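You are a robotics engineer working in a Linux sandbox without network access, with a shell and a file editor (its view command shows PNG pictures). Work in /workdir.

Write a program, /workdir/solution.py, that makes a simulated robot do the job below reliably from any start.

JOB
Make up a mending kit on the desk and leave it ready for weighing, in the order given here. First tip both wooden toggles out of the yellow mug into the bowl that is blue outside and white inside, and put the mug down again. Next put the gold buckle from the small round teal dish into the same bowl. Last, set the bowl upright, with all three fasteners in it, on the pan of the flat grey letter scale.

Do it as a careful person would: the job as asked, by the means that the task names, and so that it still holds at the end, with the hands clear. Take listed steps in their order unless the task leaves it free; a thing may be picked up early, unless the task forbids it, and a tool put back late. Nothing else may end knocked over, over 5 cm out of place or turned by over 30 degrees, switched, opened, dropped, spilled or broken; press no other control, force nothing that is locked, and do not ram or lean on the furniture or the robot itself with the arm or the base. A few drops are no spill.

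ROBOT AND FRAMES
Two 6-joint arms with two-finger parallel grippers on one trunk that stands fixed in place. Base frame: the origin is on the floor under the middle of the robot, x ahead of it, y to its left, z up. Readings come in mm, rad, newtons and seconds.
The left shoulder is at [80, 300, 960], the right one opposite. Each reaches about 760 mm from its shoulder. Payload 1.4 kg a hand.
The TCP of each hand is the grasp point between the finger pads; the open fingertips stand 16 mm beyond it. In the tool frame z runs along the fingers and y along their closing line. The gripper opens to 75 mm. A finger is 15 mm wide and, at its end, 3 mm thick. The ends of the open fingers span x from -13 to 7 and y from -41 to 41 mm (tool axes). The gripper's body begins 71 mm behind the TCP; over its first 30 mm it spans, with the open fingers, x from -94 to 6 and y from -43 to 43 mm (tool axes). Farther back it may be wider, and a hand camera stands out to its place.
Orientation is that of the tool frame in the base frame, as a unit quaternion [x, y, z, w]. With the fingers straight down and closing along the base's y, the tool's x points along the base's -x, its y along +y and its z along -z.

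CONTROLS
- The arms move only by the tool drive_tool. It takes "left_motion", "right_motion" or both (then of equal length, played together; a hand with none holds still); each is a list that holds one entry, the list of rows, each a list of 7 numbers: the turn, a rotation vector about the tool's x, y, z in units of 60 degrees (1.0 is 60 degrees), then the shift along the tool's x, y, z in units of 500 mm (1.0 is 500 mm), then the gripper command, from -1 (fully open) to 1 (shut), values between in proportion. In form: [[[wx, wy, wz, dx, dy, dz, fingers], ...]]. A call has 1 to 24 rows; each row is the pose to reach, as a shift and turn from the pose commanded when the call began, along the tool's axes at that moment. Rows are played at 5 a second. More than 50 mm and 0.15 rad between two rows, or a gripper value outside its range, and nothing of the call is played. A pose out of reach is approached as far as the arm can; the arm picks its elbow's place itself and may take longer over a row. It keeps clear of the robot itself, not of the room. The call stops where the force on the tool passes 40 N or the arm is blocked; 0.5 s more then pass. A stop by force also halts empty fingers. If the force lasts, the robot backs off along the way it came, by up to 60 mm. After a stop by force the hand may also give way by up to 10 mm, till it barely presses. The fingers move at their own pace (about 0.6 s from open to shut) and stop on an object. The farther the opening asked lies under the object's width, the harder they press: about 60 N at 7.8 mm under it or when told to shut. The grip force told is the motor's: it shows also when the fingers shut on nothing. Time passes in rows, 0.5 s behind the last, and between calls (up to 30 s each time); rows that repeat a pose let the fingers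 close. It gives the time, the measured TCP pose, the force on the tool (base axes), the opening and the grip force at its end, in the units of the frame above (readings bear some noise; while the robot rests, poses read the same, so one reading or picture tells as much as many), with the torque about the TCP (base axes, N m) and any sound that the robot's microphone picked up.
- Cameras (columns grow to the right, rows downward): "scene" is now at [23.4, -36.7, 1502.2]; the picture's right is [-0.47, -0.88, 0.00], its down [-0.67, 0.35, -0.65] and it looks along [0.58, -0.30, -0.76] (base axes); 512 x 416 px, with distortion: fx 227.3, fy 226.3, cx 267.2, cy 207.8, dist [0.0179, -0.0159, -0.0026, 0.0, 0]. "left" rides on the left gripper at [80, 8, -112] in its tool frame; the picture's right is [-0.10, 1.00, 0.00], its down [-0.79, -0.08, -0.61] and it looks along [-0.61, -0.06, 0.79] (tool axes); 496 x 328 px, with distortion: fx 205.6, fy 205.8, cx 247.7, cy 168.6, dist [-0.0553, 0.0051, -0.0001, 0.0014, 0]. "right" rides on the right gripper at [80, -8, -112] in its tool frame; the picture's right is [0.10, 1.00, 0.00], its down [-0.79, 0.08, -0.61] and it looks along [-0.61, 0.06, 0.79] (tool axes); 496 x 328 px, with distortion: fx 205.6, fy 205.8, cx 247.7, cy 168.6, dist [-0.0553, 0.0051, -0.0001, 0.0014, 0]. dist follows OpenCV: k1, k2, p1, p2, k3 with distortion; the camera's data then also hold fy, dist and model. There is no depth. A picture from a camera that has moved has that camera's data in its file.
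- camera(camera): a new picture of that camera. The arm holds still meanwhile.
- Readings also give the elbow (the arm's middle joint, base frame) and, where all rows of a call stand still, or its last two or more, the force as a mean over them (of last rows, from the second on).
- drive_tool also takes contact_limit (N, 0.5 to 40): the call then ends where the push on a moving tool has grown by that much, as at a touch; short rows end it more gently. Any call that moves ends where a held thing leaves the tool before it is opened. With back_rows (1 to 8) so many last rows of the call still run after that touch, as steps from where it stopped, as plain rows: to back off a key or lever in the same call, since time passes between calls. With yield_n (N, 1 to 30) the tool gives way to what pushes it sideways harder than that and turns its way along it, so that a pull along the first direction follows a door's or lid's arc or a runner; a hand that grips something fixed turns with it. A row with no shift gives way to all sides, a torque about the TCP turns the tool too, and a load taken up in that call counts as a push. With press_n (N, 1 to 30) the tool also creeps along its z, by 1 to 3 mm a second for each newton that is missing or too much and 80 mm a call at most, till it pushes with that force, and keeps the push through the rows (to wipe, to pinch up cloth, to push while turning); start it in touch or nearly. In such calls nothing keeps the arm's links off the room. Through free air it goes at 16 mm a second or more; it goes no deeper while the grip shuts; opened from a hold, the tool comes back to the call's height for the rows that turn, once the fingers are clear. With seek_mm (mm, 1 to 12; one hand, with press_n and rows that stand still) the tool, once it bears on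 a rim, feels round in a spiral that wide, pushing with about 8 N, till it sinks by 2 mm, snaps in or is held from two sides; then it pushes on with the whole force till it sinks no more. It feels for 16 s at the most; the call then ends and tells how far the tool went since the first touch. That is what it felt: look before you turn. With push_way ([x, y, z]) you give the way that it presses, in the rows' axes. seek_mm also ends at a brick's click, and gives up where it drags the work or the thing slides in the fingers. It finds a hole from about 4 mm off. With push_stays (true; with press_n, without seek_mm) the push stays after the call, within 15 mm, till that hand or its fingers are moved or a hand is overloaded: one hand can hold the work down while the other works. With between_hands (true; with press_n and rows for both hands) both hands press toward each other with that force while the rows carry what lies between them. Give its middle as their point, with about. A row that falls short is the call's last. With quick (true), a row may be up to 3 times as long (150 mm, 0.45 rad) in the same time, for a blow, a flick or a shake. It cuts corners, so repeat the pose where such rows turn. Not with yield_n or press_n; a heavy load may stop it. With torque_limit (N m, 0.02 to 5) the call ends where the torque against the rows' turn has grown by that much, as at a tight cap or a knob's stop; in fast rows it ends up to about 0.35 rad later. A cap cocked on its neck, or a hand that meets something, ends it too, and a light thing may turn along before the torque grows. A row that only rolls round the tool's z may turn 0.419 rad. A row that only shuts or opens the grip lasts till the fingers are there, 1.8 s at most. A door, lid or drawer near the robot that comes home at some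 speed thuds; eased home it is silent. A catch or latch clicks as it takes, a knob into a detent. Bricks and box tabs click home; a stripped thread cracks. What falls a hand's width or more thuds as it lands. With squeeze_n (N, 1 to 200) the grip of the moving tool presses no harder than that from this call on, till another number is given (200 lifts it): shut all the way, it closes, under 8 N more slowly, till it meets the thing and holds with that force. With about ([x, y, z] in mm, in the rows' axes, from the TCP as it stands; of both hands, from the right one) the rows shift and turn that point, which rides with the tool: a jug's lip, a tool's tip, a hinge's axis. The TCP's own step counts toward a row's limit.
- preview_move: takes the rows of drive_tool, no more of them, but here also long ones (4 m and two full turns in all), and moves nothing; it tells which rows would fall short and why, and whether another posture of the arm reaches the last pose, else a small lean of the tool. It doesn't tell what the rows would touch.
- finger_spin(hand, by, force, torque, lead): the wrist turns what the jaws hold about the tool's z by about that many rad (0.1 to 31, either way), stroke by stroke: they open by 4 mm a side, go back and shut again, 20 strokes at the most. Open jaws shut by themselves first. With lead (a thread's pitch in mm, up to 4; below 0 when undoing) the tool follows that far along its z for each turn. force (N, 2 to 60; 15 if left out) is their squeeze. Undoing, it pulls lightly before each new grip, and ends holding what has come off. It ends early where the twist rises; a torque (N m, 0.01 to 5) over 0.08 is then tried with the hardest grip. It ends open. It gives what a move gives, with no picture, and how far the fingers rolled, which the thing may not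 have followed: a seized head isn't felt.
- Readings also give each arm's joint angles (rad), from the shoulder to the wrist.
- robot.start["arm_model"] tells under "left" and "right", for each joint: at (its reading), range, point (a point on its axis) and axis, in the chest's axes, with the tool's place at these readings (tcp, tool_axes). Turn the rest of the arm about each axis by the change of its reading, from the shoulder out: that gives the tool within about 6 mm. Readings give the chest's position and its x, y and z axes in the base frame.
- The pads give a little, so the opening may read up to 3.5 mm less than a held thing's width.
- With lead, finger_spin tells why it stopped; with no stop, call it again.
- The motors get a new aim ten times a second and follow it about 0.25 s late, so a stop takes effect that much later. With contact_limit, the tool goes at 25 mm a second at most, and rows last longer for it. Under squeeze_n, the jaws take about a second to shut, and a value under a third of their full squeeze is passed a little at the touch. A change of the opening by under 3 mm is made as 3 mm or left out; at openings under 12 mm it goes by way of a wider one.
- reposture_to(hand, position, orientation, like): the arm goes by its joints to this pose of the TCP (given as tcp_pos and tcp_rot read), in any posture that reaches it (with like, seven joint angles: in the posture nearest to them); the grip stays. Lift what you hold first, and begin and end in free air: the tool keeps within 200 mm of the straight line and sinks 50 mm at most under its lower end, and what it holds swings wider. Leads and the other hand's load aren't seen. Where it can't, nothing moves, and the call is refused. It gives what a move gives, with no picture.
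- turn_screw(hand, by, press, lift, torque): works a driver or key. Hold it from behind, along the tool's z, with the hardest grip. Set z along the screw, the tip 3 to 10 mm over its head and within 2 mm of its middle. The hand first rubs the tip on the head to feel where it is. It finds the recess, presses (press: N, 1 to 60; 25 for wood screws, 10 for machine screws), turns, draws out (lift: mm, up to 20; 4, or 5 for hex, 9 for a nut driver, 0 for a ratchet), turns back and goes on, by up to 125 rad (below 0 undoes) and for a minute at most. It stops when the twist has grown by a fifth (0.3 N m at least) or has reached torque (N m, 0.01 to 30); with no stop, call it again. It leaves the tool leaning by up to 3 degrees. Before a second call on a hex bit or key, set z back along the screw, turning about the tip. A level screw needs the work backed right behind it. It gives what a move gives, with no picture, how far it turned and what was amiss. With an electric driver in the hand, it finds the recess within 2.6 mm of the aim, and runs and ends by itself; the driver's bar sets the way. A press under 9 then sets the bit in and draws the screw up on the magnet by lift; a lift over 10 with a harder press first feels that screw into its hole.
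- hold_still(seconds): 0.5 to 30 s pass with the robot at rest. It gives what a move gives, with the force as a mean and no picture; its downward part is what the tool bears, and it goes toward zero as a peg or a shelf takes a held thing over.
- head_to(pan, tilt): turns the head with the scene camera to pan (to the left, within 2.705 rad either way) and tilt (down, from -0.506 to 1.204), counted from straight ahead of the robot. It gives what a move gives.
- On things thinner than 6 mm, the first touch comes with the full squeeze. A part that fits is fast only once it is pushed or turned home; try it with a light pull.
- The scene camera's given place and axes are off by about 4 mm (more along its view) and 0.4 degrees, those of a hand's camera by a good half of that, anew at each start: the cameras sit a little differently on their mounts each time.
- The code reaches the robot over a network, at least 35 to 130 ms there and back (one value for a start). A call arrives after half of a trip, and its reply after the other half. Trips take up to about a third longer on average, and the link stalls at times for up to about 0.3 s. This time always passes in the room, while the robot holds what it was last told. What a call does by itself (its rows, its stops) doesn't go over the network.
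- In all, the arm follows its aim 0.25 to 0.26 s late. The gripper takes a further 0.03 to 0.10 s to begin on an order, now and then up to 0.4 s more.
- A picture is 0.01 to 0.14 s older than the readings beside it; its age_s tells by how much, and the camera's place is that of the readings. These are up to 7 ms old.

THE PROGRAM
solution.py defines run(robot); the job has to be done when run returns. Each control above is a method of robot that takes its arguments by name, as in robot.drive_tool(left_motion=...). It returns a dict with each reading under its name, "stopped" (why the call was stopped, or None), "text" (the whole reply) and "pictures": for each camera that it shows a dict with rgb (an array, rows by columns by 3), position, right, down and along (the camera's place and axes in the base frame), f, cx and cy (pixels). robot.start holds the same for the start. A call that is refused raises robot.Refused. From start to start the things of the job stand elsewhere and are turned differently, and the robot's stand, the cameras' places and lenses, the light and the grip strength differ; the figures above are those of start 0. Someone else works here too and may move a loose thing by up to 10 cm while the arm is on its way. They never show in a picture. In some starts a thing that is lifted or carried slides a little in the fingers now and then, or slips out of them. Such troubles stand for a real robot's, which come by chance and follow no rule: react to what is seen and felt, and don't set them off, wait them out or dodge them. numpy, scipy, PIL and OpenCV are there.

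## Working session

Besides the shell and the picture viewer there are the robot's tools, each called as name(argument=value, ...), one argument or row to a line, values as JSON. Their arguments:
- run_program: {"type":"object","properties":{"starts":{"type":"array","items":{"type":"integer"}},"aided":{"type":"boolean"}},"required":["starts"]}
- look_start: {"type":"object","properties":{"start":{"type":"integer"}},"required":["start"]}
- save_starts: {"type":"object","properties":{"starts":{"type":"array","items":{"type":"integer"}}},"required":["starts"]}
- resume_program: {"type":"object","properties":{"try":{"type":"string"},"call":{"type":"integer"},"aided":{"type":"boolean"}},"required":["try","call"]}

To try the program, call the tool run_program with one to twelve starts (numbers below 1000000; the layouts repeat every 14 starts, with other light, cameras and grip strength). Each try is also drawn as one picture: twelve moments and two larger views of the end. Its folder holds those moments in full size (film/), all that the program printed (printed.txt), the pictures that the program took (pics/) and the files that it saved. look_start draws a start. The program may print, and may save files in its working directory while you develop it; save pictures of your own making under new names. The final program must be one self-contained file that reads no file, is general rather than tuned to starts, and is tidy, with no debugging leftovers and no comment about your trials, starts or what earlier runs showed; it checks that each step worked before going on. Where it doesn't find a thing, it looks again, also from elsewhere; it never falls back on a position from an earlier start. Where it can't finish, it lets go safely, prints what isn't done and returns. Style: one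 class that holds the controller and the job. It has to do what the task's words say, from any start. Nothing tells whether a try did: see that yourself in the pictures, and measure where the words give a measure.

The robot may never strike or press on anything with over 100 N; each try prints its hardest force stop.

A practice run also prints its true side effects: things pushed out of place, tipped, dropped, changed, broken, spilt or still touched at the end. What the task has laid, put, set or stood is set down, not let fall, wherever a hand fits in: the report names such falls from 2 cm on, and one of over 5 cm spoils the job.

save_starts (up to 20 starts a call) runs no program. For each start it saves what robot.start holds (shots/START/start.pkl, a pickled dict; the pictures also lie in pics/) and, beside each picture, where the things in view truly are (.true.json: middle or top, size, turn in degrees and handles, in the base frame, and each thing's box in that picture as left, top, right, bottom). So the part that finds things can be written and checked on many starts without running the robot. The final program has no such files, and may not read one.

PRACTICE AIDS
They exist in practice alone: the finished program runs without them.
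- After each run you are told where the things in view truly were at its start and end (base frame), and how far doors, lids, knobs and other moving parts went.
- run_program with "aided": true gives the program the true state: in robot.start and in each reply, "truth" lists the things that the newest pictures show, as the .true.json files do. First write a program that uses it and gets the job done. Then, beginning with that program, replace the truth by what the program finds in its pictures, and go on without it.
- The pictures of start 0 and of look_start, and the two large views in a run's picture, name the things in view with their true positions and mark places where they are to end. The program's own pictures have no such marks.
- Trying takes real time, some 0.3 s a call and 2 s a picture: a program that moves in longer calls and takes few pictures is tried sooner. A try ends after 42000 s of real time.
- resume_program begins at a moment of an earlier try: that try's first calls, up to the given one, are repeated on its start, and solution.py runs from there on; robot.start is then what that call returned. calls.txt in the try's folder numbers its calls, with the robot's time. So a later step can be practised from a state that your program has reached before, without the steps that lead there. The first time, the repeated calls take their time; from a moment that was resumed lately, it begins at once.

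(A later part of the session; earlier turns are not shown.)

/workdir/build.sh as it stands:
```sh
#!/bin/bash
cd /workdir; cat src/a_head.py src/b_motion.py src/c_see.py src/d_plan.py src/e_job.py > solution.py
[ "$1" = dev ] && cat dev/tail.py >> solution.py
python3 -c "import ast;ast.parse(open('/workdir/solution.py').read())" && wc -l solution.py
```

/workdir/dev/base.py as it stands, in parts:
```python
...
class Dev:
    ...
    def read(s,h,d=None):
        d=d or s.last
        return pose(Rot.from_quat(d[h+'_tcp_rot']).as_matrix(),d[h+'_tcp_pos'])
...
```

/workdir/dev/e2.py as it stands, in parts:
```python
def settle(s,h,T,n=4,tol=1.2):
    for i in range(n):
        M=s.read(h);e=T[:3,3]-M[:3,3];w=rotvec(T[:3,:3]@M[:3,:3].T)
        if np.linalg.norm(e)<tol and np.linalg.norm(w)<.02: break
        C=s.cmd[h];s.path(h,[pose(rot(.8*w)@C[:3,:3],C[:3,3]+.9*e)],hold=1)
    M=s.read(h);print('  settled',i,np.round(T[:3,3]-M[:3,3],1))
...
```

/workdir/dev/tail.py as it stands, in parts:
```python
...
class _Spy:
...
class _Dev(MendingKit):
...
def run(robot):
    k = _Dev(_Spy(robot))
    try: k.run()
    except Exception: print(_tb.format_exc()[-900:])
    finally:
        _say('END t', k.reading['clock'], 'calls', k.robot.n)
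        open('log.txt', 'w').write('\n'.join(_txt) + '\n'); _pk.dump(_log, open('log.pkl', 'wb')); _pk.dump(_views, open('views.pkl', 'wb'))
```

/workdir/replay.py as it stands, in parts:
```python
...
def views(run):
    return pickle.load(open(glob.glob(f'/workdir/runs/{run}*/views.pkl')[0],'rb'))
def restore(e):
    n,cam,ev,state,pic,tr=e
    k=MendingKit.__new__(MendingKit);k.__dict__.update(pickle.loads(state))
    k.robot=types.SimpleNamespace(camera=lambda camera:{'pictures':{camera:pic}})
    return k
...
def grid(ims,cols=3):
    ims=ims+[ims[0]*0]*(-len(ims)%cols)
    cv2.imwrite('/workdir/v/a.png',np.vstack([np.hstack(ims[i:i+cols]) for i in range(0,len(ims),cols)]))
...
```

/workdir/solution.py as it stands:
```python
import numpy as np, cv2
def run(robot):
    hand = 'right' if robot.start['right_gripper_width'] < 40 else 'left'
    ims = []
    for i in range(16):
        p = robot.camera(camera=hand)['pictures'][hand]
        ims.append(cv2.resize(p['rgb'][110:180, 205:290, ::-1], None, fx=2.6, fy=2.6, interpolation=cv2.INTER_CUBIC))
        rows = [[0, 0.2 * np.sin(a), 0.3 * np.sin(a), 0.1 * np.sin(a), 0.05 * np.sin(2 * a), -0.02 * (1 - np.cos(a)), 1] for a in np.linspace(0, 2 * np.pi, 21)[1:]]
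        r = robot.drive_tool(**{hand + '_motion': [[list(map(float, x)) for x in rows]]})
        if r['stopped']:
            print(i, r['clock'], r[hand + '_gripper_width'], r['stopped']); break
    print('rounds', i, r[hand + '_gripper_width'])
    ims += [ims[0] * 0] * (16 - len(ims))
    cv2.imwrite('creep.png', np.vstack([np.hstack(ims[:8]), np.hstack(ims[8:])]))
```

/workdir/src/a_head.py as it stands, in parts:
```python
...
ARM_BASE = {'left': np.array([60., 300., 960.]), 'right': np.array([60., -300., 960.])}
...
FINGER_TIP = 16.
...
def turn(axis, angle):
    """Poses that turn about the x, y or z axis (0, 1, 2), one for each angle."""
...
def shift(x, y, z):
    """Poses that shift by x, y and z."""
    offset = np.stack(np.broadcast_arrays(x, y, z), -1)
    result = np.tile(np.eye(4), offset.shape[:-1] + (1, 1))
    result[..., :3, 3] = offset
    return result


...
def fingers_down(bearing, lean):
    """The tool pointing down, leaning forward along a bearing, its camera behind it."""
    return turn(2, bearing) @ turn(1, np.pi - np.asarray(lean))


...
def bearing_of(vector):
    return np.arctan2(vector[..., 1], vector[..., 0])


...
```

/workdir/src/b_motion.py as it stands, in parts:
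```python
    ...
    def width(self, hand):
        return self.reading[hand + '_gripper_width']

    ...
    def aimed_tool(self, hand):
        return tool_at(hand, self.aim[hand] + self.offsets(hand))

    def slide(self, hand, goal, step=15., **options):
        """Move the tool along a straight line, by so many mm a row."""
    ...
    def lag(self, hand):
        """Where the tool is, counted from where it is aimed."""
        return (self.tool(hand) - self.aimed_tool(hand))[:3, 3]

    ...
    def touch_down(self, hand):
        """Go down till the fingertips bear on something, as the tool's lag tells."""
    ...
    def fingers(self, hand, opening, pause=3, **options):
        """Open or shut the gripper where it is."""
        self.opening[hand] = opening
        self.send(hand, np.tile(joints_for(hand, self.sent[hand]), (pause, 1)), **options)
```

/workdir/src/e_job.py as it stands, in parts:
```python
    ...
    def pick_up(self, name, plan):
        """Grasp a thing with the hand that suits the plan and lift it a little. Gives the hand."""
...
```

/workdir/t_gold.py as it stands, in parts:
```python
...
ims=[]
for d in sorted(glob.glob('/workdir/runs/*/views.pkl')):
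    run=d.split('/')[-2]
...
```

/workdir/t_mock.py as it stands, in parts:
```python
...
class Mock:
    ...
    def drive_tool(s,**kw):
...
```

resume_program(
  try="012_start112",
  call=41,
)

```text
start 112: the program ran to its end; ended at 146 s after 32 calls; force stops 0; side effects: buckle is still touched; picture: runs/013_start112/film.png
truly, at the start (base frame, mm): mug middle [564.0, -308.0, 807.0], turned -142.0 degrees; cereal bowl middle [438.0, -146.0, 794.0], turned -140.0 degrees; belt buckle middle [329.0, 16.0, 766.0], turned -142.0 degrees; letter scale pan top [691.0, -102.0, 778.0], turned -142.0 degrees; stitch selector middle [394.0, 281.0, 965.0], turned to 0.0 degrees (shut 0.0, open 70.0); winder spindle middle [450.0, 330.0, 1033.0], turned to 0.0 degrees (shut 0.0, open 360.0); sewing speed dial middle [394.0, 281.0, 875.0], turned to 0.0 degrees (shut 0.0, open 70.0); handwheel middle [495.0, 273.0, 975.0], turned to -0.0 degrees (shut 0.0, open 360.0); sewing machine middle [366.0, 436.0, 926.0], turned -52.0 degrees; thread spool middle [369.0, 240.0, 787.0], turned -99.0 degrees; sewing machine switch middle [403.0, 248.0, 795.0], turned to -0.0 degrees (shut 0.0, open 20.0); empty bobbin middle [315.0, 299.0, 766.0], turned -142.0 degrees; bobbin cover middle [226.0, 497.0, 830.0], slid to 0.0 (shut 0.0, open 28.0); wound bobbin middle [235.0, 503.0, 822.0], turned -142.0 degrees; trinket dish middle [329.0, 16.0, 771.0], turned -142.0 degrees; spares drawer middle [521.0, 584.0, 1225.0], slid to 0.0 (shut 0.0, open 126.0)
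truly, at the end (base frame, mm): mug middle [562.0, -306.0, 807.0], turned -142.0 degrees; cereal bowl middle [438.0, -146.0, 794.0], turned -140.0 degrees; wooden toggle middle [448.0, -113.0, 783.0], turned -147.0 degrees; belt buckle middle [332.0, 11.0, 800.0], turned -142.0 degrees; letter scale pan top [691.0, -102.0, 778.0], turned -142.0 degrees; trinket dish middle [329.0, 16.0, 771.0], turned -142.0 degrees; stitch selector middle [394.0, 281.0, 965.0], turned to 0.0 degrees (shut 0.0, open 70.0); winder spindle middle [450.0, 330.0, 1033.0], turned to 0.0 degrees (shut 0.0, open 360.0); sewing speed dial middle [394.0, 281.0, 875.0], turned to 0.0 degrees (shut 0.0, open 70.0); handwheel middle [495.0, 273.0, 975.0], turned to -0.0 degrees (shut 0.0, open 360.0); sewing machine middle [366.0, 436.0, 926.0], turned -52.0 degrees; thread spool middle [369.0, 240.0, 787.0], turned -99.0 degrees; sewing machine switch middle [403.0, 248.0, 795.0], turned to -0.0 degrees (shut 0.0, open 20.0); letter scale tare button middle [583.0, -55.0, 779.0], slid to -0.0 (shut 0.0, open 2.0); empty bobbin middle [315.0, 299.0, 766.0], turned -142.0 degrees; presser bar middle [273.0, 534.0, 892.0], slid to 0.0 (shut 0.0, open 16.0)
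truly, parts that move: stitch selector turns from 0 (shut) to 70 (open) degrees: 0 at the start, 0 to 0 on the way, 0 at the end; winder spindle turns from 0 (shut) to 360 (open) degrees: 0 at the start, 0 to 0 on the way, 0 at the end; sewing speed dial turns from 0 (shut) to 70 (open) degrees: 0 at the start, 0 to 0 on the way, 0 at the end; handwheel turns from 0 (shut) to 360 (open) degrees: -0 at the start, -0 to -0 on the way, -0 at the end; sewing machine switch turns from 0 (shut) to 20 (open) degrees: -0 at the start, -0 to -0 on the way, -0 at the end; bobbin cover slides from 0 (shut) to 28 (open) mm: 0 at the start, 0 to 0 on the way, 0 at the end; spares drawer slides from 0 (shut) to 126 (open) mm: 0 at the start, 0 to 0 on the way, 0 at the end; letter scale tare button slides from 0 (shut) to 2 (open) mm: -0 at the start, -0 to -0 on the way, -0 at the end
rounds 15 23.0
```

resume_program(
  try="012_start113",
  call=46,
)

```text
start 113: the program ran to its end; ended at 89 s after 2 calls; force stops 0; side effects: none; picture: runs/014_start113/film.png
truly, at the start (base frame, mm): mug middle [600.0, -203.0, 807.0], turned -138.0 degrees; cereal bowl middle [460.0, -95.0, 794.0], turned 116.0 degrees; belt buckle middle [345.0, 105.0, 766.0], turned -138.0 degrees; letter scale pan top [714.0, 11.0, 778.0], turned -138.0 degrees; thread spool middle [369.0, 330.0, 787.0], turned -95.0 degrees; sewing machine switch middle [403.0, 340.0, 795.0], turned to -0.0 degrees (shut 0.0, open 20.0); sewing speed dial middle [391.0, 373.0, 875.0], turned to 0.0 degrees (shut 0.0, open 70.0); stitch selector middle [391.0, 373.0, 965.0], turned to 0.0 degrees (shut 0.0, open 70.0); trinket dish middle [345.0, 105.0, 771.0], turned -138.0 degrees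; handwheel middle [493.0, 372.0, 975.0], turned to -0.0 degrees (shut 0.0, open 360.0); empty bobbin middle [312.0, 386.0, 766.0], turned -138.0 degrees; sewing machine middle [354.0, 525.0, 926.0], turned -48.0 degrees; letter scale tare button middle [603.0, 51.0, 779.0], slid to -0.0 (shut 0.0, open 2.0); stapler middle [742.0, 277.0, 776.0], turned -128.0 degrees; stapler arm middle [741.0, 276.0, 801.0], turned to -0.0 degrees (shut 0.0, open 9.0); letter scale middle [702.0, 24.0, 769.0], turned -138.0 degrees
truly, at the end (base frame, mm): mug middle [604.0, -201.0, 807.0], turned -138.0 degrees; cereal bowl middle [460.0, -95.0, 794.0], turned 116.0 degrees; wooden toggle middle [460.0, -127.0, 784.0], turned 6.0 degrees; wooden toggle middle [470.0, -109.0, 773.0], turned 64.0 degrees; belt buckle middle [367.0, 110.0, 766.0], turned -155.0 degrees; letter scale pan top [714.0, 11.0, 778.0], turned -138.0 degrees; trinket dish middle [347.0, 102.0, 771.0], turned -137.0 degrees; thread spool middle [369.0, 330.0, 787.0], turned -95.0 degrees; sewing machine switch middle [403.0, 340.0, 795.0], turned to -0.0 degrees (shut 0.0, open 20.0); letter scale tare button middle [603.0, 51.0, 779.0], slid to -0.0 (shut 0.0, open 2.0); sewing speed dial middle [391.0, 373.0, 875.0], turned to 0.0 degrees (shut 0.0, open 70.0); empty bobbin middle [312.0, 386.0, 766.0], turned -138.0 degrees; handwheel middle [493.0, 372.0, 975.0], turned to -0.0 degrees (shut 0.0, open 360.0); letter scale middle [702.0, 24.0, 769.0], turned -138.0 degrees; winder spindle middle [445.0, 426.0, 1033.0], turned to 0.0 degrees (shut 0.0, open 360.0); stapler middle [742.0, 277.0, 776.0], turned -128.0 degrees
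truly, parts that move: sewing machine switch turns from 0 (shut) to 20 (open) degrees: -0 at the start, -0 to -0 on the way, -0 at the end; sewing speed dial turns from 0 (shut) to 70 (open) degrees: 0 at the start, 0 to 0 on the way, 0 at the end; stitch selector turns from 0 (shut) to 70 (open) degrees: 0 at the start, 0 to 0 on the way, 0 at the end; handwheel turns from 0 (shut) to 360 (open) degrees: -0 at the start, -0 to -0 on the way, -0 at the end; letter scale tare button slides from 0 (shut) to 2 (open) mm: -0 at the start, -0 to -0 on the way, -0 at the end; stapler arm turns from 0 (shut) to 9 (open) degrees: -0 at the start, -0 to -0 on the way, -0 at the end; winder spindle turns from 0 (shut) to 360 (open) degrees: 0 at the start, 0 to 0 on the way, 0 at the end
0 89.5 0.0 stopped in row 20 (left hand): the held thing left the tool; the commanded pose is now the measured one
rounds 0 0.0
```

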